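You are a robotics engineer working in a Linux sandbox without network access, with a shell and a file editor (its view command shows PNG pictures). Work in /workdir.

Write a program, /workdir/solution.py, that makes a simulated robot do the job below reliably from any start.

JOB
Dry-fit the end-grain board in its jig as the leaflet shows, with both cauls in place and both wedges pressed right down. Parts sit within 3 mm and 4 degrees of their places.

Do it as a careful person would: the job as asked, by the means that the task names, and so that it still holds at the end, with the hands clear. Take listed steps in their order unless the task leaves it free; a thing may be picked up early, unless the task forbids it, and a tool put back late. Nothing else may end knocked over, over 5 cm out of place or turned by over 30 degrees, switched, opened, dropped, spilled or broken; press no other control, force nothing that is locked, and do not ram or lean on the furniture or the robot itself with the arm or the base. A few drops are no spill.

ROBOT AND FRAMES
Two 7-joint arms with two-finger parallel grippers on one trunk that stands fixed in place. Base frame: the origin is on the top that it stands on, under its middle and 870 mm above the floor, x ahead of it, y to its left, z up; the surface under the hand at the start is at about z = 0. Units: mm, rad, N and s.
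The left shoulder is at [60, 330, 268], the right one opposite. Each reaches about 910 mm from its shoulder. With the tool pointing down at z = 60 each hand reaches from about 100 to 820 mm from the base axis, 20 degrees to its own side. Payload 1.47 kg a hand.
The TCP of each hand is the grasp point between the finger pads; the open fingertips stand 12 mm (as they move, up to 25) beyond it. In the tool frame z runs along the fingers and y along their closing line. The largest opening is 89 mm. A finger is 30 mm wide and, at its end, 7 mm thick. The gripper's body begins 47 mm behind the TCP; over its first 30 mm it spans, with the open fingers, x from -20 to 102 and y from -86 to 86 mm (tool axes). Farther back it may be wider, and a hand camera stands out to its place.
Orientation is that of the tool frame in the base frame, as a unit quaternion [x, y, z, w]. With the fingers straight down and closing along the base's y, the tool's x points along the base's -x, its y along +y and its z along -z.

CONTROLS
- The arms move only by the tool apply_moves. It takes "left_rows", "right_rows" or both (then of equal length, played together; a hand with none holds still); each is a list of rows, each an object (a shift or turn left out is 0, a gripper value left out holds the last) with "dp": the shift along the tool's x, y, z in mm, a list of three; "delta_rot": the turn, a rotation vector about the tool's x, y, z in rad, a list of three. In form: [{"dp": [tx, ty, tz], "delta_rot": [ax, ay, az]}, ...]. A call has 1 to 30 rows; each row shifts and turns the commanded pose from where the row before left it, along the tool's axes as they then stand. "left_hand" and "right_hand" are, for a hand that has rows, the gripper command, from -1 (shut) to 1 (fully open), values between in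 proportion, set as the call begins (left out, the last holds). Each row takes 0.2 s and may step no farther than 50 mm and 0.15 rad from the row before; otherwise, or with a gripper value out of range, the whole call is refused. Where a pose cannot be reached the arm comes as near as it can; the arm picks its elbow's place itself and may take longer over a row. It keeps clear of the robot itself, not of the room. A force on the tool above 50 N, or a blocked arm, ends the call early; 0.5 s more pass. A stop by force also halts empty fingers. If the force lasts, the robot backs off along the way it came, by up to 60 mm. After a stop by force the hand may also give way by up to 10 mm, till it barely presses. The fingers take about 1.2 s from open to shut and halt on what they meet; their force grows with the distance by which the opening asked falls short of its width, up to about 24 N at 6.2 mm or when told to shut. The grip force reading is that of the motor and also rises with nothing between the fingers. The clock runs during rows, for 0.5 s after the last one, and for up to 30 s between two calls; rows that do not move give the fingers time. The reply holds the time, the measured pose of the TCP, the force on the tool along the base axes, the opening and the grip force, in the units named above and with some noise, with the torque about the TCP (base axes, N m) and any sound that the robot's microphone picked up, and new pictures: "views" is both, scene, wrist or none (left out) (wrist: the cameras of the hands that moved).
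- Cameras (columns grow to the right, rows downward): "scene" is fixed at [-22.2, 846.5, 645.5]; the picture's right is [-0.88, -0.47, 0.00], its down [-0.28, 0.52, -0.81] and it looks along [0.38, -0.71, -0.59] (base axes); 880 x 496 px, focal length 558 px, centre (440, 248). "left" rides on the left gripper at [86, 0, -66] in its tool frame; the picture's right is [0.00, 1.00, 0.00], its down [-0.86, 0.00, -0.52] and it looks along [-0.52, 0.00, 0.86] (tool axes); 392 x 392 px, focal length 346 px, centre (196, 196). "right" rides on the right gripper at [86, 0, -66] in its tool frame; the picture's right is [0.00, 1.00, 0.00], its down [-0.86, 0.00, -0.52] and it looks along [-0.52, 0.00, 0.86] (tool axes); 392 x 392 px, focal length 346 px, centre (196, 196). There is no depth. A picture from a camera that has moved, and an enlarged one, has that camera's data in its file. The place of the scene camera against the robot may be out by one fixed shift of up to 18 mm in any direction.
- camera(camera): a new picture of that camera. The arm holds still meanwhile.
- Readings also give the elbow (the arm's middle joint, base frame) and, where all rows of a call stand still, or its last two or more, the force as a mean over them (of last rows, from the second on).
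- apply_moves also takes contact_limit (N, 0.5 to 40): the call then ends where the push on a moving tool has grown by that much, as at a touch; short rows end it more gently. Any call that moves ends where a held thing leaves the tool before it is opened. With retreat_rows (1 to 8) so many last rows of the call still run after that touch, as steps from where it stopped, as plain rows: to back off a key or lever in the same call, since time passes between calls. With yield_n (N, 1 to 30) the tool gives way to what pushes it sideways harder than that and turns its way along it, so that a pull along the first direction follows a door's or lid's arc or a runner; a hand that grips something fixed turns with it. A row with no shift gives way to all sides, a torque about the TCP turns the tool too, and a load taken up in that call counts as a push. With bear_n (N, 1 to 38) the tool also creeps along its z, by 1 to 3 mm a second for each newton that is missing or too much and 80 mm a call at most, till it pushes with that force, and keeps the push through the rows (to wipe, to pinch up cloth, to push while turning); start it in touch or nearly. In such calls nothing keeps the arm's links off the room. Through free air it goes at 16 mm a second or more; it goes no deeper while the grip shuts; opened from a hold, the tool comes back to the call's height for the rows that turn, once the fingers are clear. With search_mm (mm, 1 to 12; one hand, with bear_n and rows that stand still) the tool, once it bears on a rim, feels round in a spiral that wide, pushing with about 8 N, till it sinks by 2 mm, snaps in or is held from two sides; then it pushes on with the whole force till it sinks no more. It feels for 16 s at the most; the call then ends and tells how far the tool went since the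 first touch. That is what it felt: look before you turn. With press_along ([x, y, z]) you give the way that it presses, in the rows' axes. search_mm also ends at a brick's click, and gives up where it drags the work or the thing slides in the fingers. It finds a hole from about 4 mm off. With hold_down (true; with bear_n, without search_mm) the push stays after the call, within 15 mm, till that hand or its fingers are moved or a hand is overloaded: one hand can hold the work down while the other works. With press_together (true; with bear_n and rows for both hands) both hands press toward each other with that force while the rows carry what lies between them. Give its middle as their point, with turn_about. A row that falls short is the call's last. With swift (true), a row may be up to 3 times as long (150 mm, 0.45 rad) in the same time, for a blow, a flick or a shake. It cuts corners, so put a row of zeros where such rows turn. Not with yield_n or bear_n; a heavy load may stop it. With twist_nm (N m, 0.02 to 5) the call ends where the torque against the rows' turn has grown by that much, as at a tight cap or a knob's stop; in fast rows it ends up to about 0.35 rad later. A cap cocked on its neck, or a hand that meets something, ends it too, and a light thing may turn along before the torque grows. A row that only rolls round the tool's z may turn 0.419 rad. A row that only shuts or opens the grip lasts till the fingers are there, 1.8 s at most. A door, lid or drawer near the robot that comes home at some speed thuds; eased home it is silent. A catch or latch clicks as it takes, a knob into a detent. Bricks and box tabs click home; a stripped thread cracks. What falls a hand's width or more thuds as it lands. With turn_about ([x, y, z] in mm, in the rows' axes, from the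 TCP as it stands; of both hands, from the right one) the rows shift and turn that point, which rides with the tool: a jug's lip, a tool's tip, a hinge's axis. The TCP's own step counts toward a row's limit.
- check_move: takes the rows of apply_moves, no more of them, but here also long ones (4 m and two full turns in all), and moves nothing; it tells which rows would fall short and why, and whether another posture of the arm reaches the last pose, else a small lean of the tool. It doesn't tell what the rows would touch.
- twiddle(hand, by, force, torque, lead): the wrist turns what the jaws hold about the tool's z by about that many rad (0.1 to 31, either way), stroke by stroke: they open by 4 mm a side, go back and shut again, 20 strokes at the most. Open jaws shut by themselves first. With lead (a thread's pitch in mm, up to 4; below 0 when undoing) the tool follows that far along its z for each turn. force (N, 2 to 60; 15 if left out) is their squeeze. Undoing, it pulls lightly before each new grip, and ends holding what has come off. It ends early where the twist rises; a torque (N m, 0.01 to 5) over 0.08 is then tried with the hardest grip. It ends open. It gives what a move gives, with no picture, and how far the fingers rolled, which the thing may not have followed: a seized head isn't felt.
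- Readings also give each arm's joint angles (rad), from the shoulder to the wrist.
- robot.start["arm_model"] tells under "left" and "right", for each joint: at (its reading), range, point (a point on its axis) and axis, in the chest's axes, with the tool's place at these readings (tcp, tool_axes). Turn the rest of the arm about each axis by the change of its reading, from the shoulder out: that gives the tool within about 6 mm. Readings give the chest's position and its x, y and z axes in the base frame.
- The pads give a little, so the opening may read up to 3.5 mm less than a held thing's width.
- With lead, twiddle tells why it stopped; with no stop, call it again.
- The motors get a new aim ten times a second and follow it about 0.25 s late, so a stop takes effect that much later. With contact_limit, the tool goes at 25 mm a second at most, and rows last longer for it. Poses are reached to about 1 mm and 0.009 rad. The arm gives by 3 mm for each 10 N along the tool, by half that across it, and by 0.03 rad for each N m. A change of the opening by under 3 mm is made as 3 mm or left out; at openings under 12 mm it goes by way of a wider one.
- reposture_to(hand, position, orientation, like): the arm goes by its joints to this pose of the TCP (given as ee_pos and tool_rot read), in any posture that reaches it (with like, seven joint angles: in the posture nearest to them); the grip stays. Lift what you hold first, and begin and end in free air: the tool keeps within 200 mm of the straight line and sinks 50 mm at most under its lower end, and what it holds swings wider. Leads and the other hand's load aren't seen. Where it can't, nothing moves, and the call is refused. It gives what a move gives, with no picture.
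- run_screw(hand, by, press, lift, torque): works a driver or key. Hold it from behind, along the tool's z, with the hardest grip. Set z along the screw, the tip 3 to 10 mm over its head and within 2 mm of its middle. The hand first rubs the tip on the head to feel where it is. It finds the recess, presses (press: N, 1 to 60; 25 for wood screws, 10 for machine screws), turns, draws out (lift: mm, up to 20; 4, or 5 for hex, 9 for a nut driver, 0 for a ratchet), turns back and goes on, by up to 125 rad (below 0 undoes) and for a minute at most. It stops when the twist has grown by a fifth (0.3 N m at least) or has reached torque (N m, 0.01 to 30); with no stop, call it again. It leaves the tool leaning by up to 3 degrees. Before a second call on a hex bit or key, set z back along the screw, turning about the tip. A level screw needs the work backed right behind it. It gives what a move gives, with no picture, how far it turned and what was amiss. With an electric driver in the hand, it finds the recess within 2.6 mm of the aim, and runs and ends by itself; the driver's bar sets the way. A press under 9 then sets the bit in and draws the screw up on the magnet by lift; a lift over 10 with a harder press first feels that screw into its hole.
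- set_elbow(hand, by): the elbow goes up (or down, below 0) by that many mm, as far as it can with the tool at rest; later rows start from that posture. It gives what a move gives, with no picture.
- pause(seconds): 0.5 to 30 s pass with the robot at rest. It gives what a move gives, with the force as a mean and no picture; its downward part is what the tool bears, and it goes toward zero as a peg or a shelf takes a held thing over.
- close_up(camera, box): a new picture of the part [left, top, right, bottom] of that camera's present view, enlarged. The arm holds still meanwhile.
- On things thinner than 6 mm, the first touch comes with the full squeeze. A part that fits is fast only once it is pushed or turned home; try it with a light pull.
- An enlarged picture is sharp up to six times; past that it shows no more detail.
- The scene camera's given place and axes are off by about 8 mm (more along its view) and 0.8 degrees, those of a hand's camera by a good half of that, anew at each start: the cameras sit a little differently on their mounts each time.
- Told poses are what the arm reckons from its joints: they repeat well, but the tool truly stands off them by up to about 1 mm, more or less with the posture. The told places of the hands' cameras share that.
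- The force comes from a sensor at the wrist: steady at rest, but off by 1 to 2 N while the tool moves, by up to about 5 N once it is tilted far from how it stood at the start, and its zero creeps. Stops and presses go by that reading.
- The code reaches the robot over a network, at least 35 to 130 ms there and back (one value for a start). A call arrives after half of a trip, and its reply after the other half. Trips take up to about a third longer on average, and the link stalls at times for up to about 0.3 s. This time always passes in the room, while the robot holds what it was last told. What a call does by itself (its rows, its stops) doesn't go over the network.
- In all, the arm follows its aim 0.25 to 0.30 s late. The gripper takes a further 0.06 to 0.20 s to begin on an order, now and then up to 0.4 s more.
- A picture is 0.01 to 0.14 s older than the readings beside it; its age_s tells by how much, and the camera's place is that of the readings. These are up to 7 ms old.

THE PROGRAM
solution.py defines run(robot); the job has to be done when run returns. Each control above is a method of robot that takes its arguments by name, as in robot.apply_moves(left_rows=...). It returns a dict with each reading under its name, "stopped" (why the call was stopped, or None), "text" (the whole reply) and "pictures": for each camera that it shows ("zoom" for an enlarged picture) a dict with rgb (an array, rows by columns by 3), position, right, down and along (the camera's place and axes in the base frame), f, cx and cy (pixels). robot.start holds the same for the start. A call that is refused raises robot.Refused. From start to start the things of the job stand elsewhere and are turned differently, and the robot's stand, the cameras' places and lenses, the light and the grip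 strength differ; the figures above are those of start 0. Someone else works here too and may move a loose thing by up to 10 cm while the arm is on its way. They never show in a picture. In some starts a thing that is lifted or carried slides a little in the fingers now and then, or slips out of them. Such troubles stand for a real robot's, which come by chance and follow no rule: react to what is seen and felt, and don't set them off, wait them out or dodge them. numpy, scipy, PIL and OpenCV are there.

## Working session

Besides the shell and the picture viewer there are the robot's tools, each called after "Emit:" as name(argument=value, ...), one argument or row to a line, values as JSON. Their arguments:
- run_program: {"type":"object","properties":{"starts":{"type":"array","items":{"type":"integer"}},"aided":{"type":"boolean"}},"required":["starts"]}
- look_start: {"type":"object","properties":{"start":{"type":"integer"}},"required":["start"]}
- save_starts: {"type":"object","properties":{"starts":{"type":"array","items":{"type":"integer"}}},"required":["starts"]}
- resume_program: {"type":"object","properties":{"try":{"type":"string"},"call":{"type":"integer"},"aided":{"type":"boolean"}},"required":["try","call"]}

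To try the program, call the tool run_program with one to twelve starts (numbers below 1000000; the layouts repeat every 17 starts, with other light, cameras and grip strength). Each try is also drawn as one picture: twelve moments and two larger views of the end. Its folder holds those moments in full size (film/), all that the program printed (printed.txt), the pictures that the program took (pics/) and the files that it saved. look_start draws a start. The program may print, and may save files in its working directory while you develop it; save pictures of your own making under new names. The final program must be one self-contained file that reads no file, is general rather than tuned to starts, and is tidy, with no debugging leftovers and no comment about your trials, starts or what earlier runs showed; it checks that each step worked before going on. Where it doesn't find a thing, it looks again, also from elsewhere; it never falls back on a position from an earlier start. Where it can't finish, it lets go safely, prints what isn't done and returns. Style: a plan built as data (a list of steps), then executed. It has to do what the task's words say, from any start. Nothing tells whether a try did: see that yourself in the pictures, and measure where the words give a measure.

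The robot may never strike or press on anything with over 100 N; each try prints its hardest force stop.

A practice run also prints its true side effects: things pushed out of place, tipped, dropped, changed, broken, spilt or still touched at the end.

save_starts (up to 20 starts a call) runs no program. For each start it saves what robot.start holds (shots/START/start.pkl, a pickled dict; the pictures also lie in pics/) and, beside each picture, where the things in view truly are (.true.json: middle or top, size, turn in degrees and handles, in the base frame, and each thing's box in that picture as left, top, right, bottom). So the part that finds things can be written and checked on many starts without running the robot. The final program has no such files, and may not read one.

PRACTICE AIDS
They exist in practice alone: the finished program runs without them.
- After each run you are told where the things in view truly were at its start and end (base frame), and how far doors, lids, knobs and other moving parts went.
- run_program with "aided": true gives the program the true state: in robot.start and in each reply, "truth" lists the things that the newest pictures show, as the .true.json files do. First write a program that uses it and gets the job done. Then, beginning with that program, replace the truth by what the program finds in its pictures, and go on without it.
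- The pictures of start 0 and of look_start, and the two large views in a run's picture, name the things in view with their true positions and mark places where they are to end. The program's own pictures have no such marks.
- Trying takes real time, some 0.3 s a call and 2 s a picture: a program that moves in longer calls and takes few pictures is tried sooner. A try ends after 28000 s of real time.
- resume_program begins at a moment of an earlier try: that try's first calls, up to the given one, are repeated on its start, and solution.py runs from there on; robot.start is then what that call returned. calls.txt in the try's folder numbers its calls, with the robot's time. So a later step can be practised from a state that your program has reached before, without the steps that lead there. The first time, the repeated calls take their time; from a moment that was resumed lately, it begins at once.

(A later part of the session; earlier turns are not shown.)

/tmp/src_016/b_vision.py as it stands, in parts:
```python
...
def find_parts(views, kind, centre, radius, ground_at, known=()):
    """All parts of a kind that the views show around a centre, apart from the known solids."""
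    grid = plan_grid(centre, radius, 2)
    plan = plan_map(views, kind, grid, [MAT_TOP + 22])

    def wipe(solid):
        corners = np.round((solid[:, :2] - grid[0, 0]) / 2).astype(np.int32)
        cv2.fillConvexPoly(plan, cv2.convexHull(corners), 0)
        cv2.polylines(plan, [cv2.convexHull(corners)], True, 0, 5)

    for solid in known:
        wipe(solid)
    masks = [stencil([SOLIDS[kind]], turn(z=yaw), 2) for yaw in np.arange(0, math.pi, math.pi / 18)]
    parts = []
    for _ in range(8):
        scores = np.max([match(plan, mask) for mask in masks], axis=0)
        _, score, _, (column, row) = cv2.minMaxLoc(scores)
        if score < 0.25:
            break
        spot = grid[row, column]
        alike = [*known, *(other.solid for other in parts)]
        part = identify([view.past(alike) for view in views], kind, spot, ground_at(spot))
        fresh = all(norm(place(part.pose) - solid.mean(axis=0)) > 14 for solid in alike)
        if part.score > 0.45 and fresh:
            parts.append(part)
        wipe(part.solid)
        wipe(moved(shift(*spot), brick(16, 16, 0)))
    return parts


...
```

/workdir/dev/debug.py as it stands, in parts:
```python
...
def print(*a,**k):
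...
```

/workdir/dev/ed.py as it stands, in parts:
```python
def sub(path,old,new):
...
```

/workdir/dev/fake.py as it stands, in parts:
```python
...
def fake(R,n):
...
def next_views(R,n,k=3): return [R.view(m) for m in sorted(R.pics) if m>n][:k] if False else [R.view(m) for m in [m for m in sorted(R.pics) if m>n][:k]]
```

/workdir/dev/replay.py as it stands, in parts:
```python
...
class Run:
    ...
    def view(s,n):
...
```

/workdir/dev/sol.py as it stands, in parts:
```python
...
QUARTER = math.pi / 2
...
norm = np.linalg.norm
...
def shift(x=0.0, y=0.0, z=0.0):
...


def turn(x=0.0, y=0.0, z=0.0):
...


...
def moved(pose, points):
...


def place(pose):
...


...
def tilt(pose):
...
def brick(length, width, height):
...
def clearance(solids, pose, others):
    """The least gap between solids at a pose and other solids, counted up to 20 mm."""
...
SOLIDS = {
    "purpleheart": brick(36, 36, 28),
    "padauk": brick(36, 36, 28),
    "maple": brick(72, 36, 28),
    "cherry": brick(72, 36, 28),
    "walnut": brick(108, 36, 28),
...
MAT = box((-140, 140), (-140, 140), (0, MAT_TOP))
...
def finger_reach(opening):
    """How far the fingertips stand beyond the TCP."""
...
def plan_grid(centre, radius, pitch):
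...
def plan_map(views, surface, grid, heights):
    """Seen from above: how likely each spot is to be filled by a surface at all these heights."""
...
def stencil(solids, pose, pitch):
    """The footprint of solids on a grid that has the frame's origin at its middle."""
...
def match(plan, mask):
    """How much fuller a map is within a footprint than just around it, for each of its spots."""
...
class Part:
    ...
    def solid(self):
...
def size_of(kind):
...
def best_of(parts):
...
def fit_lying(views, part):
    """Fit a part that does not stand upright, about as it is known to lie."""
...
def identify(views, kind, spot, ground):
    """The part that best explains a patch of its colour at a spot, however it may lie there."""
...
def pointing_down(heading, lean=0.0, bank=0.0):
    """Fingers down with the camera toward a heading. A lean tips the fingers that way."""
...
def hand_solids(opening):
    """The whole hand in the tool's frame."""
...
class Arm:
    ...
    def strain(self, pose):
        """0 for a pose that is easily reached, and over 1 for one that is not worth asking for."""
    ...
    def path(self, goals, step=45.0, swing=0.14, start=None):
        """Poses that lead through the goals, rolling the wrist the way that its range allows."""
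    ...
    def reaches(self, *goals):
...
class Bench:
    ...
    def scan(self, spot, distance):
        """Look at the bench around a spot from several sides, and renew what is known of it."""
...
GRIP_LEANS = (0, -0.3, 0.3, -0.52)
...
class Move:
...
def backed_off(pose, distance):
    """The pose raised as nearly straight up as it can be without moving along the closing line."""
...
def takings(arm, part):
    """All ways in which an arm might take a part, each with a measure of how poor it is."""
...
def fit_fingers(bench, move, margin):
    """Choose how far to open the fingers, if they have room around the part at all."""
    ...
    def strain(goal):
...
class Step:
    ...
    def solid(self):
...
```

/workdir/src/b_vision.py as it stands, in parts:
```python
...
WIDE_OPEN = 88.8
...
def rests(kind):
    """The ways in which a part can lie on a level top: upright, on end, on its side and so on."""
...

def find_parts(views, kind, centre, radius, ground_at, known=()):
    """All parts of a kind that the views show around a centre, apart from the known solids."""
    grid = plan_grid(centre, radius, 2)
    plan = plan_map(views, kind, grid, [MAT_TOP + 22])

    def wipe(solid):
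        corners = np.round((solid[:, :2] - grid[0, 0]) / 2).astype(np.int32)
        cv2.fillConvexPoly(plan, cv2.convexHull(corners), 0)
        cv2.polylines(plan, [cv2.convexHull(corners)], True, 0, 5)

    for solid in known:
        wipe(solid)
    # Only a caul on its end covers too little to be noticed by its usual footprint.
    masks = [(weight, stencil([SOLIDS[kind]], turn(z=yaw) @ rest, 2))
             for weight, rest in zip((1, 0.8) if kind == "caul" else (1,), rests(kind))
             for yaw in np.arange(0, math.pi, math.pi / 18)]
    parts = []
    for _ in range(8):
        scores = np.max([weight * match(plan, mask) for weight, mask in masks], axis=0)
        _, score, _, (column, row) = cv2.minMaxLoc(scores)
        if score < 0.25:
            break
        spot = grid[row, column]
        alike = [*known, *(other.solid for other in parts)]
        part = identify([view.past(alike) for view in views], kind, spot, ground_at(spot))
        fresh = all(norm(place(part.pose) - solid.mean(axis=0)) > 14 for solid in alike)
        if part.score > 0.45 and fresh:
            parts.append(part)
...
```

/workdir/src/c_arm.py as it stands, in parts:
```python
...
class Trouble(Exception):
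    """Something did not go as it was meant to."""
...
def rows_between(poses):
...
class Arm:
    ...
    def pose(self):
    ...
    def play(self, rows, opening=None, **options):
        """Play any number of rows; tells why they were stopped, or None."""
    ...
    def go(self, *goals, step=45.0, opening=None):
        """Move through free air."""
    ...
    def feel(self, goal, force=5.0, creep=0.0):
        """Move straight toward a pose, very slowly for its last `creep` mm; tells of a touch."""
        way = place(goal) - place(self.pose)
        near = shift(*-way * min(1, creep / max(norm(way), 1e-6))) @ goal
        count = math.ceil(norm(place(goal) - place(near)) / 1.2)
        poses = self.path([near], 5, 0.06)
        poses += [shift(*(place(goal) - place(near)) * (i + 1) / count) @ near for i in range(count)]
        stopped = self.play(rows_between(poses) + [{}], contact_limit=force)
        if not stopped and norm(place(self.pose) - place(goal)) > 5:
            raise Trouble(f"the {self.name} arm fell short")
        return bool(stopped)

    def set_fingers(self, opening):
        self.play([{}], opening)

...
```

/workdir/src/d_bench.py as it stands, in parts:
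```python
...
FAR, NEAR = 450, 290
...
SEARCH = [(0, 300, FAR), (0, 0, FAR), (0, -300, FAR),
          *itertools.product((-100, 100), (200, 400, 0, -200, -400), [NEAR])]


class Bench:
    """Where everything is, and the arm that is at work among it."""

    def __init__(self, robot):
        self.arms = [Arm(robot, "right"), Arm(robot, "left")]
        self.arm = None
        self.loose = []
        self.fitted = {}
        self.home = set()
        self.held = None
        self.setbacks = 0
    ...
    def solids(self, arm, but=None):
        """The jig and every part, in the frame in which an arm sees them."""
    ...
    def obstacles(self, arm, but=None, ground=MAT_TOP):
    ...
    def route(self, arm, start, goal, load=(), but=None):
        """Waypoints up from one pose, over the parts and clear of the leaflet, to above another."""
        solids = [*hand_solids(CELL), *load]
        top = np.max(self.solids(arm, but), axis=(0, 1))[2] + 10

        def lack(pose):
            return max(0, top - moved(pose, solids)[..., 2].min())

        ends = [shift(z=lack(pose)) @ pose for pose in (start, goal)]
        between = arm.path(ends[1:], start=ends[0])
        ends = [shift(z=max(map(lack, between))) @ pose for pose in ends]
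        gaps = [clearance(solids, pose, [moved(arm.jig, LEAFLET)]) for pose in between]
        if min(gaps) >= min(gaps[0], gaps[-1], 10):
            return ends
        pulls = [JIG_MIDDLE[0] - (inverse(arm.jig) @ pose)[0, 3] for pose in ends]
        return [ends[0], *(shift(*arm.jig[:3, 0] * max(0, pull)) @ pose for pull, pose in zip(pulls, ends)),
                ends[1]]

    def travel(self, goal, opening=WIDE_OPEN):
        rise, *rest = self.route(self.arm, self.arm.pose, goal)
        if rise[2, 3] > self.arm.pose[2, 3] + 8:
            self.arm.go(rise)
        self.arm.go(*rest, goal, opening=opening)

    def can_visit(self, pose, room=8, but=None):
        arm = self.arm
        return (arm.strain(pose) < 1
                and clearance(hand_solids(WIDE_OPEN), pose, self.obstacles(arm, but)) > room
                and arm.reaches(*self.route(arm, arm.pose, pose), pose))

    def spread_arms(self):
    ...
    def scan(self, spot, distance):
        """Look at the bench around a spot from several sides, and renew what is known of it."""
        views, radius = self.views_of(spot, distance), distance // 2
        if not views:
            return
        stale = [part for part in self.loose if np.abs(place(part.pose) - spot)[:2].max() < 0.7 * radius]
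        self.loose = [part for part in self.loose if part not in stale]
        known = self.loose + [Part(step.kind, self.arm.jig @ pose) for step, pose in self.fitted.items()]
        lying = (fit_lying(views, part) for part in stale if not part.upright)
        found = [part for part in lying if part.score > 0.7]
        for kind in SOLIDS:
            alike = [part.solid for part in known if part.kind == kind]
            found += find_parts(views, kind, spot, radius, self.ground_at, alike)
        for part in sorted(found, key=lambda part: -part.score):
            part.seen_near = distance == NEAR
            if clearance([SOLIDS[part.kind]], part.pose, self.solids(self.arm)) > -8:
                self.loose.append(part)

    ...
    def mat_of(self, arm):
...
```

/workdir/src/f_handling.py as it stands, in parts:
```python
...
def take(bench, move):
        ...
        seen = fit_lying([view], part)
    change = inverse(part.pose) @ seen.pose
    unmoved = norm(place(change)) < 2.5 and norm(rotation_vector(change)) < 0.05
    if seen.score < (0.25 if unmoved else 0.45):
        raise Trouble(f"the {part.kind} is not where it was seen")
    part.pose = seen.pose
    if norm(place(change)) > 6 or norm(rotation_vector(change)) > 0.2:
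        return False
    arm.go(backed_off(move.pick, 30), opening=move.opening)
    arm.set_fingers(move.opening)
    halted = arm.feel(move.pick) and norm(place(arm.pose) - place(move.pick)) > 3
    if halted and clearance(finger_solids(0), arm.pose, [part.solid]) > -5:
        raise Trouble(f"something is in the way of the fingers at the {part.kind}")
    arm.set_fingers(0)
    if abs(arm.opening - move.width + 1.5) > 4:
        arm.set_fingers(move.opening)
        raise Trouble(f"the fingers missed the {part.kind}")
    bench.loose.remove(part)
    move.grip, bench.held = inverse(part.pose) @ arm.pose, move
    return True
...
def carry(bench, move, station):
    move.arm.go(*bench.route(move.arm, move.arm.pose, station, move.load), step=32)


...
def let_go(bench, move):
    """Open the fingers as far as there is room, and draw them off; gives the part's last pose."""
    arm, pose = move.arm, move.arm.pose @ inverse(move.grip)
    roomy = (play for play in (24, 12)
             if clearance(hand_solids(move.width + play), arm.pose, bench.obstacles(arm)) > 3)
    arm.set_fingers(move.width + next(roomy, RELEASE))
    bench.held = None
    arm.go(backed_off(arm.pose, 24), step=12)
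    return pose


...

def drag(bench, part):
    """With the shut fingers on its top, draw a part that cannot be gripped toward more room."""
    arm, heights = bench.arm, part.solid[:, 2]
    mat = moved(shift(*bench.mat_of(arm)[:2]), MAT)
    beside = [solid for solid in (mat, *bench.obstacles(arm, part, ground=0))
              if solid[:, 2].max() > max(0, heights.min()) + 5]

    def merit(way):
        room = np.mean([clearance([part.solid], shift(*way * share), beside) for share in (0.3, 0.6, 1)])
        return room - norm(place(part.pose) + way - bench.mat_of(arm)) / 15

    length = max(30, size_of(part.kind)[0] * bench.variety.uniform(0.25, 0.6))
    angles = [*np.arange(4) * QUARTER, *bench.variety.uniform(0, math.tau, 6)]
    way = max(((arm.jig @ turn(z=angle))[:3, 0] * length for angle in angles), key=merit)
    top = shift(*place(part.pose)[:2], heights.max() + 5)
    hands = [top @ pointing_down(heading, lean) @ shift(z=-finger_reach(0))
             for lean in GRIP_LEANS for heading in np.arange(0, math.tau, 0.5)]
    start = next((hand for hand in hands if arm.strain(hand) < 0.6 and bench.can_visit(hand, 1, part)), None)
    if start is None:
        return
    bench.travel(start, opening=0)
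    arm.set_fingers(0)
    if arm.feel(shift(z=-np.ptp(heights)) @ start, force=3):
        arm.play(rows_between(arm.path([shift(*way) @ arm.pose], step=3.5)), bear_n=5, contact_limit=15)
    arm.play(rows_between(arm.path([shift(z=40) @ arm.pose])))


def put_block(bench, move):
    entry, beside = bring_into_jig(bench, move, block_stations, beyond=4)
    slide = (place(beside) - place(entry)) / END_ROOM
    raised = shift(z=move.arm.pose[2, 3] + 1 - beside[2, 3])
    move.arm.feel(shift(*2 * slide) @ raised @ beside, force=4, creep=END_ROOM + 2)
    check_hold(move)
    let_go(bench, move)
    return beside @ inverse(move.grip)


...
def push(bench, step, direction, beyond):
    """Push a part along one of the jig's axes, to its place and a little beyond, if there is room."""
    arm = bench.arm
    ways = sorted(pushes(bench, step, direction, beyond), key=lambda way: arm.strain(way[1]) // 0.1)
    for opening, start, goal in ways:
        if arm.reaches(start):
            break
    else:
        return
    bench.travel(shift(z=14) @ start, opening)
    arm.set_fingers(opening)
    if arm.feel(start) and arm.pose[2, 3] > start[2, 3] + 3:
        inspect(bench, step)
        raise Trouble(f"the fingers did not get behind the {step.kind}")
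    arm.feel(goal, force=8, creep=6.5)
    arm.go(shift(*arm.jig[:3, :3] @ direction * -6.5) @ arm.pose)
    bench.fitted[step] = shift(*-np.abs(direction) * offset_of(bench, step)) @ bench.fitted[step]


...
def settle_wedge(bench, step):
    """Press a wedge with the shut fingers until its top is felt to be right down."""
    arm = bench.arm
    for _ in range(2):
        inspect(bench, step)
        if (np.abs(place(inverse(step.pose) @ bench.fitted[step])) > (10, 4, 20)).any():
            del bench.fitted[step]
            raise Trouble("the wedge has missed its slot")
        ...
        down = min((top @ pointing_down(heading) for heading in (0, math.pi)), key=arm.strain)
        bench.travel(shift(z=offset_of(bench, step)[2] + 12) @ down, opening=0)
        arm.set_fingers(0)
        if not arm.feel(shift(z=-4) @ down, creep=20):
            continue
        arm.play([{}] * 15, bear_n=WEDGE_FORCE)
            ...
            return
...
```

```bash
cd /workdir && F='s/  +/ /g; s/\[ /[/g; s/ \]/]/g; s/j\[[^]]*\]//; s/\{.stops so far.*//'; echo "== 3 end"; tail -8 runs/019_start3/trace.txt | grep -v TEXT| sed -E "$F" | cut -c1-200; for s in 10 9; do echo "== $s drags"; grep -E "rearrange/drag/play|drag/feel|caul \[.* t(8|9)[0-9] " runs/019_start$s/trace.txt | sed -E "$F" | cut -c1-150 | head -14; done; echo "== 4"; awk '/FIXTURE/{on=1} on' runs/019_start4/trace.txt | grep -E "scan|caul" | sed -E "$F" | cut -c1-150 | head -12
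```

```text
== 3 end
 plan cpu 0.2 None
 .537 t717 drag/travel/go r n13 [295.1 -238. 62.2] F[0. 0.4 0.1] w0.0 g0.1  row 13 (right hand): the force on the tool passed its limit at 70 N (the readings are from after the stop) 
Looking again: stopped in row 13 (right hand): the force on the tool passed its limit at 70 N (the readings are from after the stop); the commanded pose is now the measured one
Stopped: the caul at 188 mm down and 90 mm across the jig could not be fitted. Not done: caul at 188 mm down and 90 mm across the jig.
 .538 t718 park/travel/go r n3 [295. -237.4 61.6] F[-0.1 0.2 0.8] w0.0 g0.2  row 1 (right hand): the force on the tool passed its limit at 50 N (the readings are from after the stop) 
END t 717.8 calls 538
== 10 drags
 caul [276.2 -200.4 7.5] y-178.7 t84 s0.91 | true [277.0, -199.0, 8.0] y2.0 t90 err [-0.8 -1.4 -0.5]
 .147 t238 rearrange/drag/feel r n6 [276.3 -201.4 40.5] F[0.1 -0.3 -0.1] w0.0 g21.5  row 3 (right hand): TOUCH 
 @160 fit_lying: caul [276.9 -190.6 8.1] y180.0 t84 s0.16 | true [323.0, -190.0, 8.0] y0.0 t90 err [-46.1 -0.6 0.1]
 caul [323.1 -194.6 1.4] y179.8 t8 s0.72 | true [323.0, -190.0, 8.0] y0.0 t90 err [0.1 -4.6 -6.6]
 .183 t286 rearrange/drag/feel r n8 [322.3 -193.7 40.] F[-0.4 -0.1 1.] w0.0 g22.9  row 3 (right hand): TOUCH 
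 caul [247.3 -190.3 10.4] y0.0 t89 s0.61 | true [247.0, -191.0, 8.0] y0.0 t90 err [0.3 0.7 2.4]
 .217 t331 rearrange/drag/feel r n6 [248.1 -190. 40.4] F[0. -0.2 0.6] w0.0 g22.2  row 4 (right hand): TOUCH 
 @229 fit_lying: caul [252.1 -190.4 10.1] y-0.2 t91 s0.21 | true [286.0, -191.0, 8.0] y0.0 t90 err [-33.9 0.6 2.1]
 caul [285.3 -190.8 7.7] y0.2 t88 s0.66 | true [286.0, -191.0, 8.0] y0.0 t90 err [-0.7 0.2 -0.3]
 @260 fit_lying: caul [285.1 -190.8 7.6] y0.3 t89 s0.66 | true [286.0, -191.0, 8.0] y0.0 t90 err [-0.9 0.2 -0.4]
 caul [285.2 -190.8 7.4] y0.3 t89 s0.66 | true [286.0, -191.0, 8.0] y0.0 t90 err [-0.8 0.2 -0.6]
 @292 fit_lying: caul [285.2 -190.8 7.2] y0.3 t89 s0.67 | true [286.0, -191.0, 8.0] y0.0 t90 err [-0.8 0.2 -0.8]
 caul [284.8 -192.4 9.4] y178.8 t17 s0.66 | true [286.0, -191.0, 8.0] y0.0 t90 err [-1.2 -1.4 1.4]
 .315 t454 rearrange/drag/feel r n11 [283.6 -192.3 40.2] F[-0.6 0.1 0.8] w0.0 g22.1  row 7 (right hand): TOUCH 
== 9 drags
 caul [273.7 -95.9 6.9] y177.3 t89 s0.81 | true [274.0, -94.0, 8.0] y-2.0 t90 err [-0.3 -1.9 -1.1]
 .111 t178 rearrange/drag/feel r n5 [274.8 -95.5 40.2] F[-0.9 -0.8 2.2] w0.0 g22.2  row 3 (right hand): TOUCH 
 @123 fit_lying: caul [280.5 -90.5 7.5] y178.3 t89 s0.14 | true [349.0, -93.0, 8.0] y-2.0 t90 err [-68.5 2.5 -0.5]
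 caul [349.1 -92.9 8.8] y178.1 t90 s0.82 | true [349.0, -93.0, 8.0] y-2.0 t90 err [0.1 0.1 0.8]
 @156 fit_lying: caul [349.1 -92.9 8.7] y178.0 t90 s0.85 | true [349.0, -93.0, 8.0] y-2.0 t90 err [0.1 0.1 0.7]
 caul [349.1 -92.9 8.7] y178.0 t90 s0.85 | true [349.0, -93.0, 8.0] y-2.0 t90 err [0.1 0.1 0.7]
 .179 t273 rearrange/drag/feel r n5 [349.9 -93.2 40.1] F[-0.3 -0.6 1.1] w0.0 g20.9  row 3 (right hand): TOUCH 
 @192 fit_lying: caul [349.2 -93.5 8.9] y179.7 t89 s0.10 | true [327.0, -27.0, 33.0] y180.0 t0 err [22.2 -66.5 -24.1]
 caul [259.7 -92.8 7.6] y178.7 t88 s0.82 | true [259.0, -92.0, 8.0] y-1.0 t90 err [0.7 -0.8 -0.4]
 .218 t326 rearrange/drag/feel r n5 [258.4 -91.9 44.] F[-0.6 -1.3 2.2] w0.0 g22.7  row 3 (right hand): TOUCH 
 @230 fit_lying: caul [259.6 -92.7 7.7] y178.6 t88 s0.82 | true [259.0, -92.0, 8.0] y-1.0 t90 err [0.6 -0.7 -0.3]
 caul [259.6 -92.7 7.9] y178.7 t87 s0.82 | true [259.0, -92.0, 8.0] y-1.0 t90 err [0.6 -0.7 -0.1]
 .252 t368 rearrange/drag/feel r n5 [259.3 -93.1 40.2] F[-2.2 -1.9 7.4] w0.0 g19.9  row 3 (right hand): TOUCH 
 @264 fit_lying: caul [259.2 -90.2 8.7] y178.7 t86 s0.19 | true [305.0, -91.0, 8.0] y-1.0 t90 err [-45.8 0.8 0.7]
== 4
 @89 scan [327.5 -258.9 116.1] 290 cpu 3.1
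STEP 14 caul call 89 t149
 @99 scan [309.7 -350.1 20.] 450 cpu 5.9
 caul [319.5 -292.1 49.9] y-162.5 t21 s0.91 | true [319.0, -291.0, 49.0] y17.0 t20 err [0.5 -1.1 0.9]
 @109 scan [319.5 -292.1 49.9] 290 cpu 2.7
 @118 scan [309.7 -50.1 20.] 450 cpu 5.1
 @128 scan [309.7 249.9 20.] 450 cpu 4.2
 @138 scan [209.7 -250.1 20.] 290 cpu 2.6
 @148 scan [209.7 -450.1 20.] 290 cpu 0.9
 @159 scan [209.7 -50.1 20.] 290 cpu 0.7
 @170 scan [209.7 149.9 20.] 290 cpu 1.3
 @179 scan [209.7 349.9 20.] 290 cpu 1.5
```

```bash
cd /workdir && cat dev/draw.py | head -30; cat dev/mont.py; ls runs/019_start3/film | head -20
```

```text
from sol import *
def tile(v,kind,pose,size=330,reach=3,belief=False,solids=None,fill=1.5):
    solids=solids or [SOLIDS[kind]]
    q=v.project(np.concatenate(solids),pose).clip(0,392); c=(q.min(0)+q.max(0))/2; S=size/(np.ptp(q,axis=0).max()*fill+1)
    M=np.array([[S,0,size/2-S*c[0]],[0,S,size/2-S*c[1]]])
    src=(255*(v.rgb[...,::-1]/255)**.7).astype(np.uint8) if not belief else cv2.cvtColor((v.belief[kind]*255).astype(np.uint8),cv2.COLOR_GRAY2BGR)
    im=cv2.warpAffine(src,M,(size,size),flags=cv2.INTER_CUBIC)
    T=lambda p:((p-c)*S+size/2)
    for s in solids: cv2.polylines(im,[cv2.convexHull((T(v.project(s,pose))*16).astype(np.int32))],True,(255,255,0),1,cv2.LINE_AA,4)
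    m=find_marks(v,solids,pose,kind,reach)
    for p,w in zip(m.pixels,m.weights): cv2.circle(im,tuple(T(p).round().astype(int)),2,(0,int(255*w),int(255*(1-w))),-1)
    return im
import sys,cv2,numpy as np
# mont.py out cols scale rot files...
out,cols,scale,rot=sys.argv[1],int(sys.argv[2]),float(sys.argv[3]),int(sys.argv[4])
ims=[cv2.imread(f) for f in sys.argv[5:]]
ims=[cv2.resize(i,None,fx=scale,fy=scale,interpolation=cv2.INTER_CUBIC if scale>1 else cv2.INTER_AREA) for i in ims]
if rot: ims=[i[::-1,::-1].copy() for i in ims]
h=max(i.shape[0] for i in ims); w=max(i.shape[1] for i in ims)
rows=(len(ims)+cols-1)//cols
M=np.zeros((rows*h,cols*w,3),np.uint8)
for k,i in enumerate(ims):
    M[k//cols*h:k//cols*h+i.shape[0],k%cols*w:k%cols*w+i.shape[1]]=i
cv2.imwrite(out,M)
00_0s.png
01_24s.png
02_61s.png
03_84s.png
04_123s.png
05_159s.png
06_223s.png
07_285s.png
08_399s.png
09_498s.png
10_655s.png
11_718s.png
```

```bash
cd /workdir && export OMP_NUM_THREADS=1 OPENBLAS_NUM_THREADS=1; cat > dev/t23.py <<'P'
import sys; sys.path.insert(0,'dev')
from fake import *
from draw import tile
R=Run('runs/019_start4'); b=fake(R,89)
true=shift(319,-291,49)@turn(z=math.radians(17))
T=[]
for n in (89,109):
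    views=[R.view(m) for m in [m for m in sorted(R.pics) if m<=n][-3:]]
    spot=np.array([327.5,-258.9,0]) if n==89 else place(true)
    grid=plan_grid(spot,145,2)
    masks=[stencil([SOLIDS['caul']],turn(z=y),2) for y in np.arange(0,math.pi,math.pi/18)]
    for h in (31,45,60):
        plan=plan_map(views,'caul',grid,[h]); sc=np.max([match(plan,m) for m in masks],axis=0); _,s,_,(c,r)=cv2.minMaxLoc(sc)
        p=identify(views,'caul',grid[r,c],9); print(n,h,round(s,2),grid[r,c],place(p.pose),round(tilt(p.pose),2),round(p.score,2))
    for sg in (1,-1):
        p=fit_lying(views,Part('caul',true@turn(y=sg*0.35))); print('  from truth',place(p.pose),round(p.score,2))
    T+=[cv2.resize(v.rgb[...,::-1].astype(np.uint8),(300,300)) for v in views]
cv2.imwrite('/tmp/a.png',np.vstack([np.hstack(T[:3]),np.hstack(T[3:])]))
P
python3 dev/t23.py; python3 - <<'P'
import cv2
a=cv2.imread('/workdir/runs/019_start3/film.png'); cv2.imwrite('/tmp/b.png',a[600:,:])
P
```

```text
89 31 0.71 [ 324.5 -125.9] [ 325.41 -127.64   31.  ] 0.08 0.93
89 45 0.78 [ 326.5 -129.9] [ 325.41 -127.64   31.  ] 0.08 0.93
89 60 0.61 [ 306.5 -295.9] [ 319.31 -291.58   48.77] 0.33 0.94
  from truth [ 319.38 -291.59   48.85] 0.94
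  from truth [ 316.18 -291.91   49.06] 0.21
109 31 0.54 [ 318. -292.] [ 319.54 -291.59   48.97] 0.35 0.95
109 45 0.58 [ 316. -292.] [ 319.54 -291.59   48.97] 0.35 0.95
109 60 0.55 [ 314. -292.] [ 319.54 -291.59   48.97] 0.35 0.95
  from truth [ 319.57 -291.59   49.01] 0.95
  from truth [ 313.39 -294.48   48.75] 0.17
```

View /tmp/a.png

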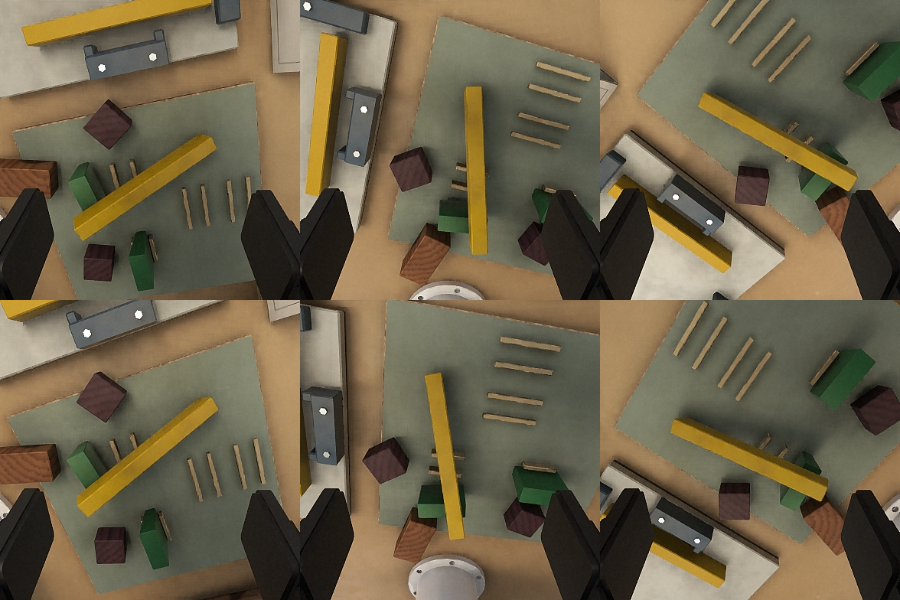

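View /tmp/b.png

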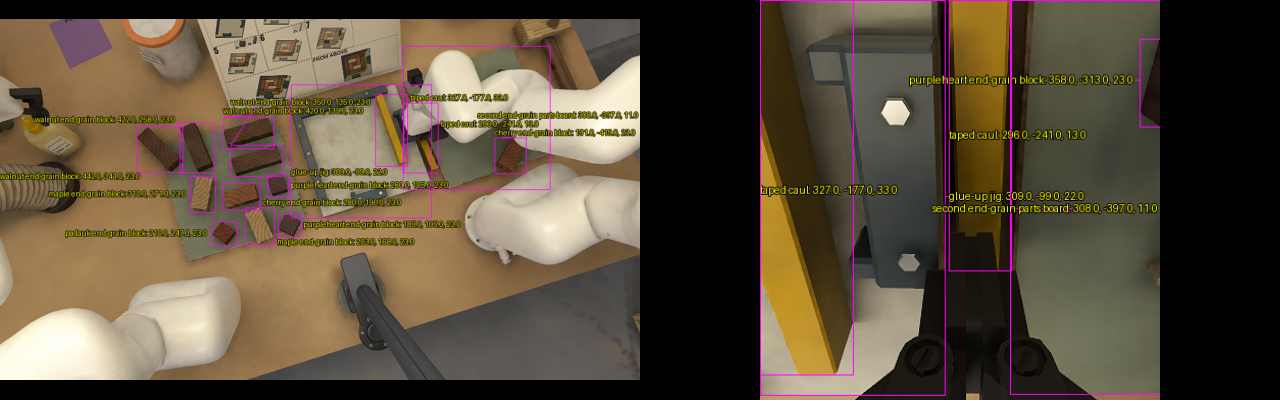

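```bash
cd /workdir && export OMP_NUM_THREADS=1 OPENBLAS_NUM_THREADS=1; grep -h "passed its limit" runs/019_start*/trace.txt | grep -v "^Looking" | awk '{print $3}' | sort | uniq -c; python3 - <<'P'
import sys; sys.path.insert(0,'dev')
from ed import *
# --- search: separate pass for a caul on its end
sub('src/b_vision.py','''def find_parts(views, kind, centre, radius, ground_at, known=()):
    """All parts of a kind that the views show around a centre, apart from the known solids."""
    grid = plan_grid(centre, radius, 2)
''','''def find_parts(views, kind, rest, grid, ground_at, known):
    """All parts of a kind that show with the footprint of a rest, apart from the known solids."""
''')
sub('src/b_vision.py','''    # Only a caul on its end covers too little to be noticed by its usual footprint.
    masks = [(weight, stencil([SOLIDS[kind]], turn(z=yaw) @ rest, 2))
             for weight, rest in zip((1, 0.8) if kind == "caul" else (1,), rests(kind))
             for yaw in np.arange(0, math.pi, math.pi / 18)]
''','''    masks = [stencil([SOLIDS[kind]], turn(z=yaw) @ rest, 2)
             for yaw in np.arange(0, math.pi, math.pi / 18)]
''')
sub('src/b_vision.py','''np.max([weight * match(plan, mask) for weight, mask in masks], axis=0)''','''np.max([match(plan, mask) for mask in masks], axis=0)''')
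sub('src/d_bench.py','''        for kind in SOLIDS:
            alike = [part.solid for part in known if part.kind == kind]
            found += find_parts(views, kind, spot, radius, self.ground_at, alike)
''','''        for kind, rest in FOOTPRINTS:
            alike = [part.solid for part in known if part.kind == kind]
            fresh = find_parts(views, kind, rest, plan_grid(spot, radius, 2), self.ground_at, alike)
            found += fresh
            known += [part for part in fresh if part.score > 0.7]
''')
sub('src/d_bench.py','''

class Bench:''','''
# Only a caul on its end covers too little to be noticed by its usual footprint.
FOOTPRINTS = [*((kind, turn()) for kind in SOLIDS), ("caul", turn(y=QUARTER))]
# The hand travels fast only this far over the tallest thing; lower down it feels its way.
HEADROOM = 16


class Bench:''')
sub('src/d_bench.py','[NEAR])]\n\n# Only','[NEAR])]\n# Only')
# --- guarded motion near things
sub('src/d_bench.py','axis=(0, 1))[2] + 10','axis=(0, 1))[2] + HEADROOM')
sub('src/d_bench.py','''    def travel(self, goal, opening=WIDE_OPEN):
        rise, *rest = self.route(self.arm, self.arm.pose, goal)
        if rise[2, 3] > self.arm.pose[2, 3] + 8:
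            self.arm.go(rise)
        self.arm.go(*rest, goal, opening=opening)
''','''    def travel(self, goal, opening=WIDE_OPEN):
        arm = self.arm
        rise, *over = self.route(arm, arm.pose, goal)
        arm.ease(rise)
        arm.go(*over, opening=opening)
        if abs(arm.opening - opening) > 3:
            arm.set_fingers(opening)
        arm.ease(goal)
''')
sub('src/c_arm.py','''    def set_fingers(self, opening):''','''    def ease(self, goal):
        """Move slowly among things that are not meant to be touched."""
        if norm(place(goal) - place(self.pose)) > 3 and self.feel(goal, force=12):
            raise Trouble(f"the {self.name} hand touched something on its way")

    def set_fingers(self, opening):''')
sub('src/f_handling.py','''    arm.go(backed_off(move.pick, 30), opening=move.opening)
    arm.set_fingers(move.opening)
''','''    arm.set_fingers(move.opening)
    arm.ease(backed_off(move.pick, 30))
''')
sub('src/f_handling.py','''    move.arm.go(*bench.route(move.arm, move.arm.pose, station, move.load), step=32)
''','''    rise, *over = bench.route(move.arm, move.arm.pose, station, move.load)
    move.arm.ease(rise)
    move.arm.go(*over, step=32)
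''')
sub('src/f_handling.py','''    arm.go(backed_off(arm.pose, 24), step=12)
''','''    arm.feel(backed_off(arm.pose, 24), force=12)
''')
sub('src/f_handling.py','''    bench.travel(shift(z=14) @ start, opening)
    arm.set_fingers(opening)
''','''    bench.travel(shift(z=14) @ start, opening)
''')
sub('src/f_handling.py','''@ down, opening=0)
        arm.set_fingers(0)
''','''@ down, opening=0)
''')
sub('src/f_handling.py','''    bench.travel(start, opening=0)
    arm.set_fingers(0)
''','''    bench.travel(start, opening=0)
''')
sub('src/f_handling.py','''    arm.play(rows_between(arm.path([shift(z=40) @ arm.pose])))
''','')
P
grep -h "held thing\|left the\|leaves" runs/01[4-7]_start*/trace.txt | grep -v "^Looking" | sed -E 's/  +/ /g; s/j\[[^]]*\]//' | cut -c1-230 | head -20
```

```text
     29 drag/travel/go
      3 fetch/rearrange/drag
      1 park/travel/go
      3 rearrange/drag/feel
 .293 t448 bring_into_jig/carry/go l n15 [ 351.8 -130.3 118.3] F[0. 0.3 0. ] w0.0 g22.3  row 11 (left hand): the held thing left the tool 
 .370 t563 bring_into_jig/carry/go l n17 [326.9 -38.9 174.2] F[-0.3 -0.1 0.4] w0.0 g15.4  row 10 (left hand): the held thing left the tool 
 .218 t356 bring_into_jig/carry/go l n23 [200.2 426.1 120.7] F[ 0.5 -0.2 -0.6] w0.0 g12.5  row 5 (left hand): the held thing left the tool 
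 .176 t292 bring_into_jig/carry/go l n16 [285. 198. 101.5] F[ 0.1 -0.1 -0.1] w0.0 g9.9  row 10 (left hand): the held thing left the tool 
 .105 t167 bring_into_jig/lower/feel r n16 [ 390.5 -125.7 72.9] F[ 0. -0.4 2.6] w19.6 g2.1  row 7 (right hand): the held thing left the tool 
 .76 t131 bring_into_jig/carry/go l n11 [370.7 -60.9 117.4] F[ 0. 0.4 -0.2] w0.0 g16.4  row 8 (left hand): the held thing left the tool 
 .281 t430 bring_into_jig/carry/go l n15 [198.4 117.4 116.5] F[-0.3 -0.1 0.2] w0.0 g9.2  row 5 (left hand): the held thing left the tool 
 .104 t185 bring_into_jig/carry/go r n14 [ 283.3 -234.2 147.3] F[ 0. -0.4 1.1] w0.0 g15.9  row 6 (right hand): the held thing left the tool 
 .163 t249 bring_into_jig/carry/go l n16 [292.3 262.6 101.8] F[ 0.1 0. -0.1] w0.0 g9.3  row 6 (left hand): the held thing left the tool 
 .180 t270 bring_into_jig/carry/go l n15 [319.3 108.4 100.6] F[ 0.2 -0.2 -0.1] w0.0 g12.2  row 10 (left hand): the held thing left the tool 
 .207 t303 bring_into_jig/carry/go l n10 [318.9 112.3 100. ] F[ 0.3 -0.2 -0.1] w0.0 g17.8  row 5 (left hand): the held thing left the tool 
 .52 t98 bring_into_jig/carry/go l n9 [296.9 61.1 101.6] F[-0.3 0.1 0.5] w0.0 g22.2  row 5 (left hand): the held thing left the tool 
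 .343 t530 fetch/carry/go l n18 [203.9 175.4 100.4] F[0. 0.4 0.7] w0.0 g20.8  row 5 (left hand): the held thing left the tool 
 .51 t95 bring_into_jig/carry/go l n16 [289.6 191.4 116.2] F[ 0.2 0. -0.4] w17.2 g1.2  row 5 (left hand): the held thing left the tool 
 .338 t535 bring_into_jig/carry/go l n26 [210.4 288.5 95.8] F[-0.2 -0.3 -0.2] w18.7 g1.4  row 5 (left hand): the held thing left the tool 
 .259 t423 bring_into_jig/carry/go l n15 [278.4 305.7 124.7] F[ 0.3 -0.3 0.1] w0.0 g12.8  row 5 (left hand): the held thing left the tool 
 .1237 t2084 put_aside/carry/go r n22 [248.9 -10.2 142. ] F[ 0. -0.1 -0.2] w0.0 g21.4  row 6 (right hand): the held thing left the tool 
 .485 t756 fetch/carry/go r n14 [ 363.9 -236.1 133. ] F[ 0.2 0.9 -0.3] w0.0 g22.8  row 5 (right hand): the held thing left the tool 
 .703 t1067 put_aside/carry/go r n16 [ 342.8 -213.7 123.6] F[-0.1 0.9 -0.5] w0.0 g22.7  row 9 (right hand): the held thing left the tool 
 .610 t911 put_aside/carry/go r n22 [ 398.3 -432.5 249.6] F[ 0.2 -1.2 0.2] w0.0 g23.0  row 5 (right hand): the held thing left the tool 
```

```bash
cd /workdir && F='s/  +/ /g; s/\[ /[/g; s/ \]/]/g; s/j\[[^]]*\]//; s/\{.stops so far.*//; s/\(the readings.*//; s/the force on the tool//'; grep -hE -B2 "(rearrange/drag|drag/feel) .*passed its limit" runs/019_start*/trace.txt | grep -v "TEXT" | sed -E "$F" | cut -c1-170; echo; grep -hE "/rearrange/drag [lr]" runs/019_start{9,10,6}/trace.txt | sed -E "$F" | cut -c1-150 | head -16; echo; grep -h "passed its limit" runs/01[4-7]_start*/trace.txt | grep -v ^Look | sed -E "$F" | cut -c1-170
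```

```text
 .383 t547 rearrange/drag/set_fingers r n1 [258.3 -190.4 50.7] F[-0.1 -0.1 0.1] w0.0 g22.1  
 .384 t548 rearrange/drag/feel r n6 [258.7 -190. 44.6] F[-4.2 -0.9 10.3] w0.0 g0.4  row 4 (right hand):  passed its limit at 50 N 
--
 .517 t710 rearrange/drag/set_fingers r n1 [257.9 -192.2 48.2] F[0. -0.5 -0.1] w0.0 g22.7  
 .518 t711 rearrange/drag/feel r n6 [259.7 -191.9 45.] F[0.6 -1.1 1.8] w6.0 g0.1  row 3 (right hand):  passed its limit at 50 N 
--
 .552 t753 rearrange/drag/feel r n6 [259.8 -190. 45.7] F[1.1 0.5 0.9] w0.0 g20.0  row 3 (right hand): TOUCH 
 .553 t754 fetch/rearrange/drag r n13 [265.7 -191.2 44.4] F[0.1 0. 0.1] w0.0 g0.1  row 4 (right hand):  passed its limit at 61 N 
--
 .619 t835 rearrange/drag/feel r n6 [259.4 -191. 44.5] F[0. 0.2 0.2] w0.0 g20.7  row 3 (right hand): TOUCH 
 .620 t836 fetch/rearrange/drag r n16 [262.6 -190.8 44.5] F[0.5 -0.5 0.8] w0.0 g0.0  row 3 (right hand):  passed its limit at 60 N 
--
 .652 t876 rearrange/drag/set_fingers r n1 [258.4 -190.9 49.1] F[0. -0.1 0.] w0.0 g23.0  
 .653 t877 rearrange/drag/feel r n6 [258.3 -190.3 44.7] F[0.2 -0.1 0.6] w0.0 g0.5  row 3 (right hand):  passed its limit at 50 N 
--
 .720 t959 rearrange/drag/feel r n6 [258.6 -190.5 44.3] F[-0.2 -0.4 0.] w0.0 g18.2  row 3 (right hand): TOUCH 
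 .721 t960 fetch/rearrange/drag r n13 [270. -190.8 44.4] F[0.2 -0.1 0.1] w0.0 g0.0  row 5 (right hand):  passed its limit at 62 N 

 .112 t185 fetch/rearrange/drag r n27 [368.3 -94.8 40.1] F[-2.1 -0.4 3.6] w0.0 g22.5  
 .113 t185 fetch/rearrange/drag r n1 [367.8 -95. 78.7] F[-0.8 0.1 1.2] w0.0 g21.9  
 .180 t279 fetch/rearrange/drag r n27 [259.1 -92.9 40.] F[2.1 -1.9 5.] w0.0 g21.6  
 .181 t280 fetch/rearrange/drag r n1 [257.2 -93.7 78.5] F[-0.6 0. 1.5] w0.0 g21.4  
 .219 t328 fetch/rearrange/drag r n13 [267.4 -91.2 44.2] F[-0.8 -0.2 1.1] w0.0 g23.0  row 4 (right hand): TOUCH 
 .220 t329 fetch/rearrange/drag r n1 [266.9 -91.1 84.4] F[-0.1 0.1 0.9] w0.0 g22.7  
 .253 t371 fetch/rearrange/drag r n15 [309. -92.9 40.2] F[-1.8 -0.8 4.7] w0.0 g22.0  
 .254 t372 fetch/rearrange/drag r n1 [309.4 -93.2 78.4] F[0.2 -0.3 0.8] w0.0 g19.7  
 .148 t242 fetch/rearrange/drag r n17 [324.4 -192.2 40.1] F[0.6 -1.3 0.] w0.0 g21.2  row 17 (right hand): TOUCH 
 .149 t243 fetch/rearrange/drag r n1 [324.4 -192.1 80.7] F[0.1 0.2 -0.3] w0.0 g20.7  
 .184 t292 fetch/rearrange/drag r n25 [237.7 -192.8 40.1] F[1.2 -0.6 4.1] w0.0 g21.6  
 .185 t293 fetch/rearrange/drag r n1 [236.8 -193.5 78.5] F[-0.2 0.2 -0.1] w0.0 g23.1  
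 .218 t334 fetch/rearrange/drag r n24 [288.1 -190.7 40.1] F[0.1 -0.6 0.3] w0.0 g22.6  row 15 (right hand): TOUCH 
 .219 t335 fetch/rearrange/drag r n1 [287.2 -191.4 80.3] F[-0.1 -0.3 0.3] w0.0 g22.6  
 .316 t459 fetch/rearrange/drag r n19 [346.8 -192.2 40.1] F[-3.2 -0.8 7.1] w0.0 g22.2  
 .317 t460 fetch/rearrange/drag r n1 [346.6 -192.4 78.7] F[0.2 0. 0.] w0.0 g22.7  

 .522 t767 fetch/rearrange/drag l n11 [356.2 215.6 59.9] F[-0.9 0.3 2.6] w0.0 g20.3  row 10 (left hand):  passed its limit at 50 N 
```

```bash
cd /workdir && export OMP_NUM_THREADS=1 OPENBLAS_NUM_THREADS=1; cat dev/ed.py; python3 - <<'P'
import sys,re; sys.path.insert(0,'dev')
from ed import *
s=open('src/f_handling.py').read()
a=s.index('def drag(bench, part):'); b=s.index('def put_block(')
s=s[:a]+'''def way_to_room(bench, part, beside):
    """A level shift that gives a part, or one of its ends, more room; rather toward its mat."""
    length, width, height = size_of(part.kind)
    ends = [moved(part.pose @ shift(side * (length / 2 - 15)), brick(30, width, height))
            for side in (1, -1)]

    def merit(way):
        rooms = [clearance([part.solid], shift(*way * share), beside) for share in (0.3, 0.6, 1)]
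        end_room = max(clearance([end], shift(*way), beside) for end in ends)
        from_mat = norm(place(part.pose) + way - bench.mat_of(bench.arm))
        return np.mean(rooms) + end_room / 3 - from_mat / 15

    distance = max(30, length * bench.variety.uniform(0.25, 0.7))
    angles = [*np.arange(4) * QUARTER, *bench.variety.uniform(0, math.tau, 6)]
    return max(((bench.arm.jig @ turn(z=angle))[:3, 0] * distance for angle in angles), key=merit)


def drag(bench, part):
    """With the shut fingers on its top, draw a part that cannot be gripped toward more room."""
    arm, heights = bench.arm, part.solid[:, 2]
    mat = moved(shift(*bench.mat_of(arm)[:2]), MAT)
    beside = [solid for solid in (mat, *bench.obstacles(arm, part, ground=0))
              if solid[:, 2].max() > max(0, heights.min()) + 5]
    way = way_to_room(bench, part, beside)

    def serves(start):
        gaps = (clearance(hand_solids(0), shift(*way * share) @ start, beside) for share in (0, 0.5, 1))
        return arm.strain(start) < 0.6 and min(gaps) > 3 and bench.reaches(start)

    top = shift(*place(part.pose)[:2], heights.max())
    starts = (top @ pointing_down(i * QUARTER / 2, lean) @ shift(0, aside, -finger_reach(0))
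              for lean, aside, i in itertools.product(GRIP_LEANS, (0, 7, -7), range(8)))
    start = next(filter(serves, starts), None)
    if start is not None:
        bench.travel(shift(z=12) @ start, opening=0)
        if arm.feel(shift(z=-8) @ start, force=3, creep=16):
            rows = rows_between(arm.path([shift(*way) @ arm.pose], step=2.5))
            arm.play(rows, bear_n=5, contact_limit=12)


'''+s[b:]
open('src/f_handling.py','w').write(s)
sub('src/d_bench.py','''    def can_visit(self, pose, room=8, but=None):
        arm = self.arm
        return (arm.strain(pose) < 1
                and clearance(hand_solids(WIDE_OPEN), pose, self.obstacles(arm, but)) > room
                and arm.reaches(*self.route(arm, arm.pose, pose), pose))
''','''    def reaches(self, pose):
        return self.arm.reaches(*self.route(self.arm, self.arm.pose, pose), pose)

    def can_visit(self, pose):
        room = clearance(hand_solids(WIDE_OPEN), pose, self.obstacles(self.arm))
        return self.arm.strain(pose) < 1 and room > 8 and self.reaches(pose)
''')
P
grep -n "\.go(\|\.play(" src/*.py | cut -c1-150
```

```text
def sub(path,old,new):
    s=open(path).read(); assert s.count(old)==1,(s.count(old),old); open(path,'w').write(s.replace(old,new))
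def between(path,a,b,new):
    s=open(path).read(); i=s.index(a); j=s.index(b,i+1) if b else len(s); open(path,'w').write(s[:i]+new+s[j:])
src/c_arm.py:149:            stopped = self.play(rows_between(self.path(waypoints, step)) + [{}], opening)
src/c_arm.py:178:        stopped = self.play(rows_between(poses) + [{}], contact_limit=force)
src/c_arm.py:189:        self.play([{}], opening)
src/d_bench.py:103:        arm.go(*over, opening=opening)
src/d_bench.py:118:            arm.go(shift(x - 30, y, max(z, 350)) @ attitude(arm.pose), shift(z=30) @ arm.rest)
src/d_bench.py:124:            arm.go(arm.viewpoint(np.add(spot, (0, 0, JIG_FLOOR)), 480, -arm.side * QUARTER, 0.545))
src/d_bench.py:131:                    arm.go(arm.viewpoint(moved(rough, point), distance, arm.side * heading, lean))
src/f_handling.py:62:    move.arm.go(*over, step=32)
src/f_handling.py:68:    arm.go(shift(z=arm.pose[2, 3] - station[2, 3]) @ station)
src/f_handling.py:142:            arm.play(rows, bear_n=5, contact_limit=12)
src/f_handling.py:168:        arm.play([{}] * 5, bear_n=10, search_mm=4)
src/f_handling.py:238:    arm.go(shift(*arm.jig[:3, :3] @ direction * -6.5) @ arm.pose)
src/f_handling.py:286:        arm.play([{}] * 15, bear_n=WEDGE_FORCE)
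src/f_handling.py:287:        arm.play([{"dp": [0, 0, -22]}, {}])
```

```bash
cd /workdir && export OMP_NUM_THREADS=1 OPENBLAS_NUM_THREADS=1; python3 - <<'P'
import sys; sys.path.insert(0,'dev')
from ed import *
s=open('src/c_arm.py').read()
if 'return bool(stopped)' in s:
    sub('src/c_arm.py','return bool(stopped)','return stopped')
    sub('src/c_arm.py','''        if norm(place(goal) - place(self.pose)) > 3 and self.feel(goal, force=12):
            raise Trouble(f"the {self.name} hand touched something on its way")
''','''        if norm(place(goal) - place(self.pose)) > 3 and (stopped := self.feel(goal, force=12)):
            raise Trouble(stopped)
''')
P
./build.sh debug
cat > dev/t24.py <<'P'
import sys; sys.path.insert(0,'dev')
from fake import *
# scans
for d,n,st,spot,dist in (('019_start4',109,89,(319,-292,20),290),('019_start4',89,89,(327,-259,20),290)):
    R=Run('runs/'+d); b=fake(R,st); views=[R.view(m) for m in [m for m in sorted(R.pics) if m<=n][-3:]]
    b.views_of=lambda *a:views; b.scan(np.array(spot,float),dist); print(d,[(place(p.pose),round(p.score,2)) for p in b.loose if p.kind=='caul'])
for d,n in (('38',600),('41',555),('42',734),('51',750)):
    R=Run('runs/016_start'+d); m=max(k for k in R.states if k<n); b=fake(R,m); views=next_views(R,m); b.loose=[p for p in b.loose if p.kind!='caul']
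    b.views_of=lambda *a:views; b.scan(b.mat_of(b.arm),450); print(d,[(place(p.pose),round(p.score,2)) for p in b.loose if p.kind=='caul'])
# drags
for s in (3,9,10,16):
    R=Run(f'runs/019_start{s}'); b=fake(R,max(R.states)); p=best_of(q for q in b.loose if q.kind=='caul'); a=b.arm
    for i in range(5):
        log={}
        b.travel=lambda g,opening:log.update(start=g); a.feel=lambda *x,**k:None
        w=sol.way_to_room; sol.way_to_room=lambda *x:log.setdefault('way',w(*x)); sol.drag(b,p); sol.way_to_room=w
        if 'start' in log: p.pose=shift(*log['way'])@p.pose
        ok=any(m.arm.strain(m.pick)<1 and fit_fingers(b,m,1.0) for _,m in takings(a,p))
        print(s,log['way'],'start' in log,place(p.pose),ok)
        if ok: break
P
python3 dev/t24.py
```

```text
019_start4 [(array([ 319.55, -291.59,   48.97]), 0.95)]
019_start4 [(array([ 319.32, -291.56,   48.81]), 0.94)]
38 [(array([ 382.31, -427.96,   90.76]), 0.75)]
41 [(array([ 397.31, -222.29,   93.46]), 0.77)]
42 [(array([ 374.08, -370.96,   92.56]), 0.94)]
51 [(array([ 388.45, -175.12,   93.04]), 0.75)]
3 [-90.15  -0.07   0.  ] True [ 206.31 -238.71   13.16] True
9 [-90.15   0.5    0.  ] True [215.62 -91.12   8.16] True
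10 [-89.7   -9.08   0.  ] True [ 169.13 -199.64    9.09] True
16 [-89.71  -8.96   0.  ] True [ 248.83 -149.71    8.81] False
16 [-97.15   0.42   0.  ] True [ 151.68 -149.29    8.81] True
```

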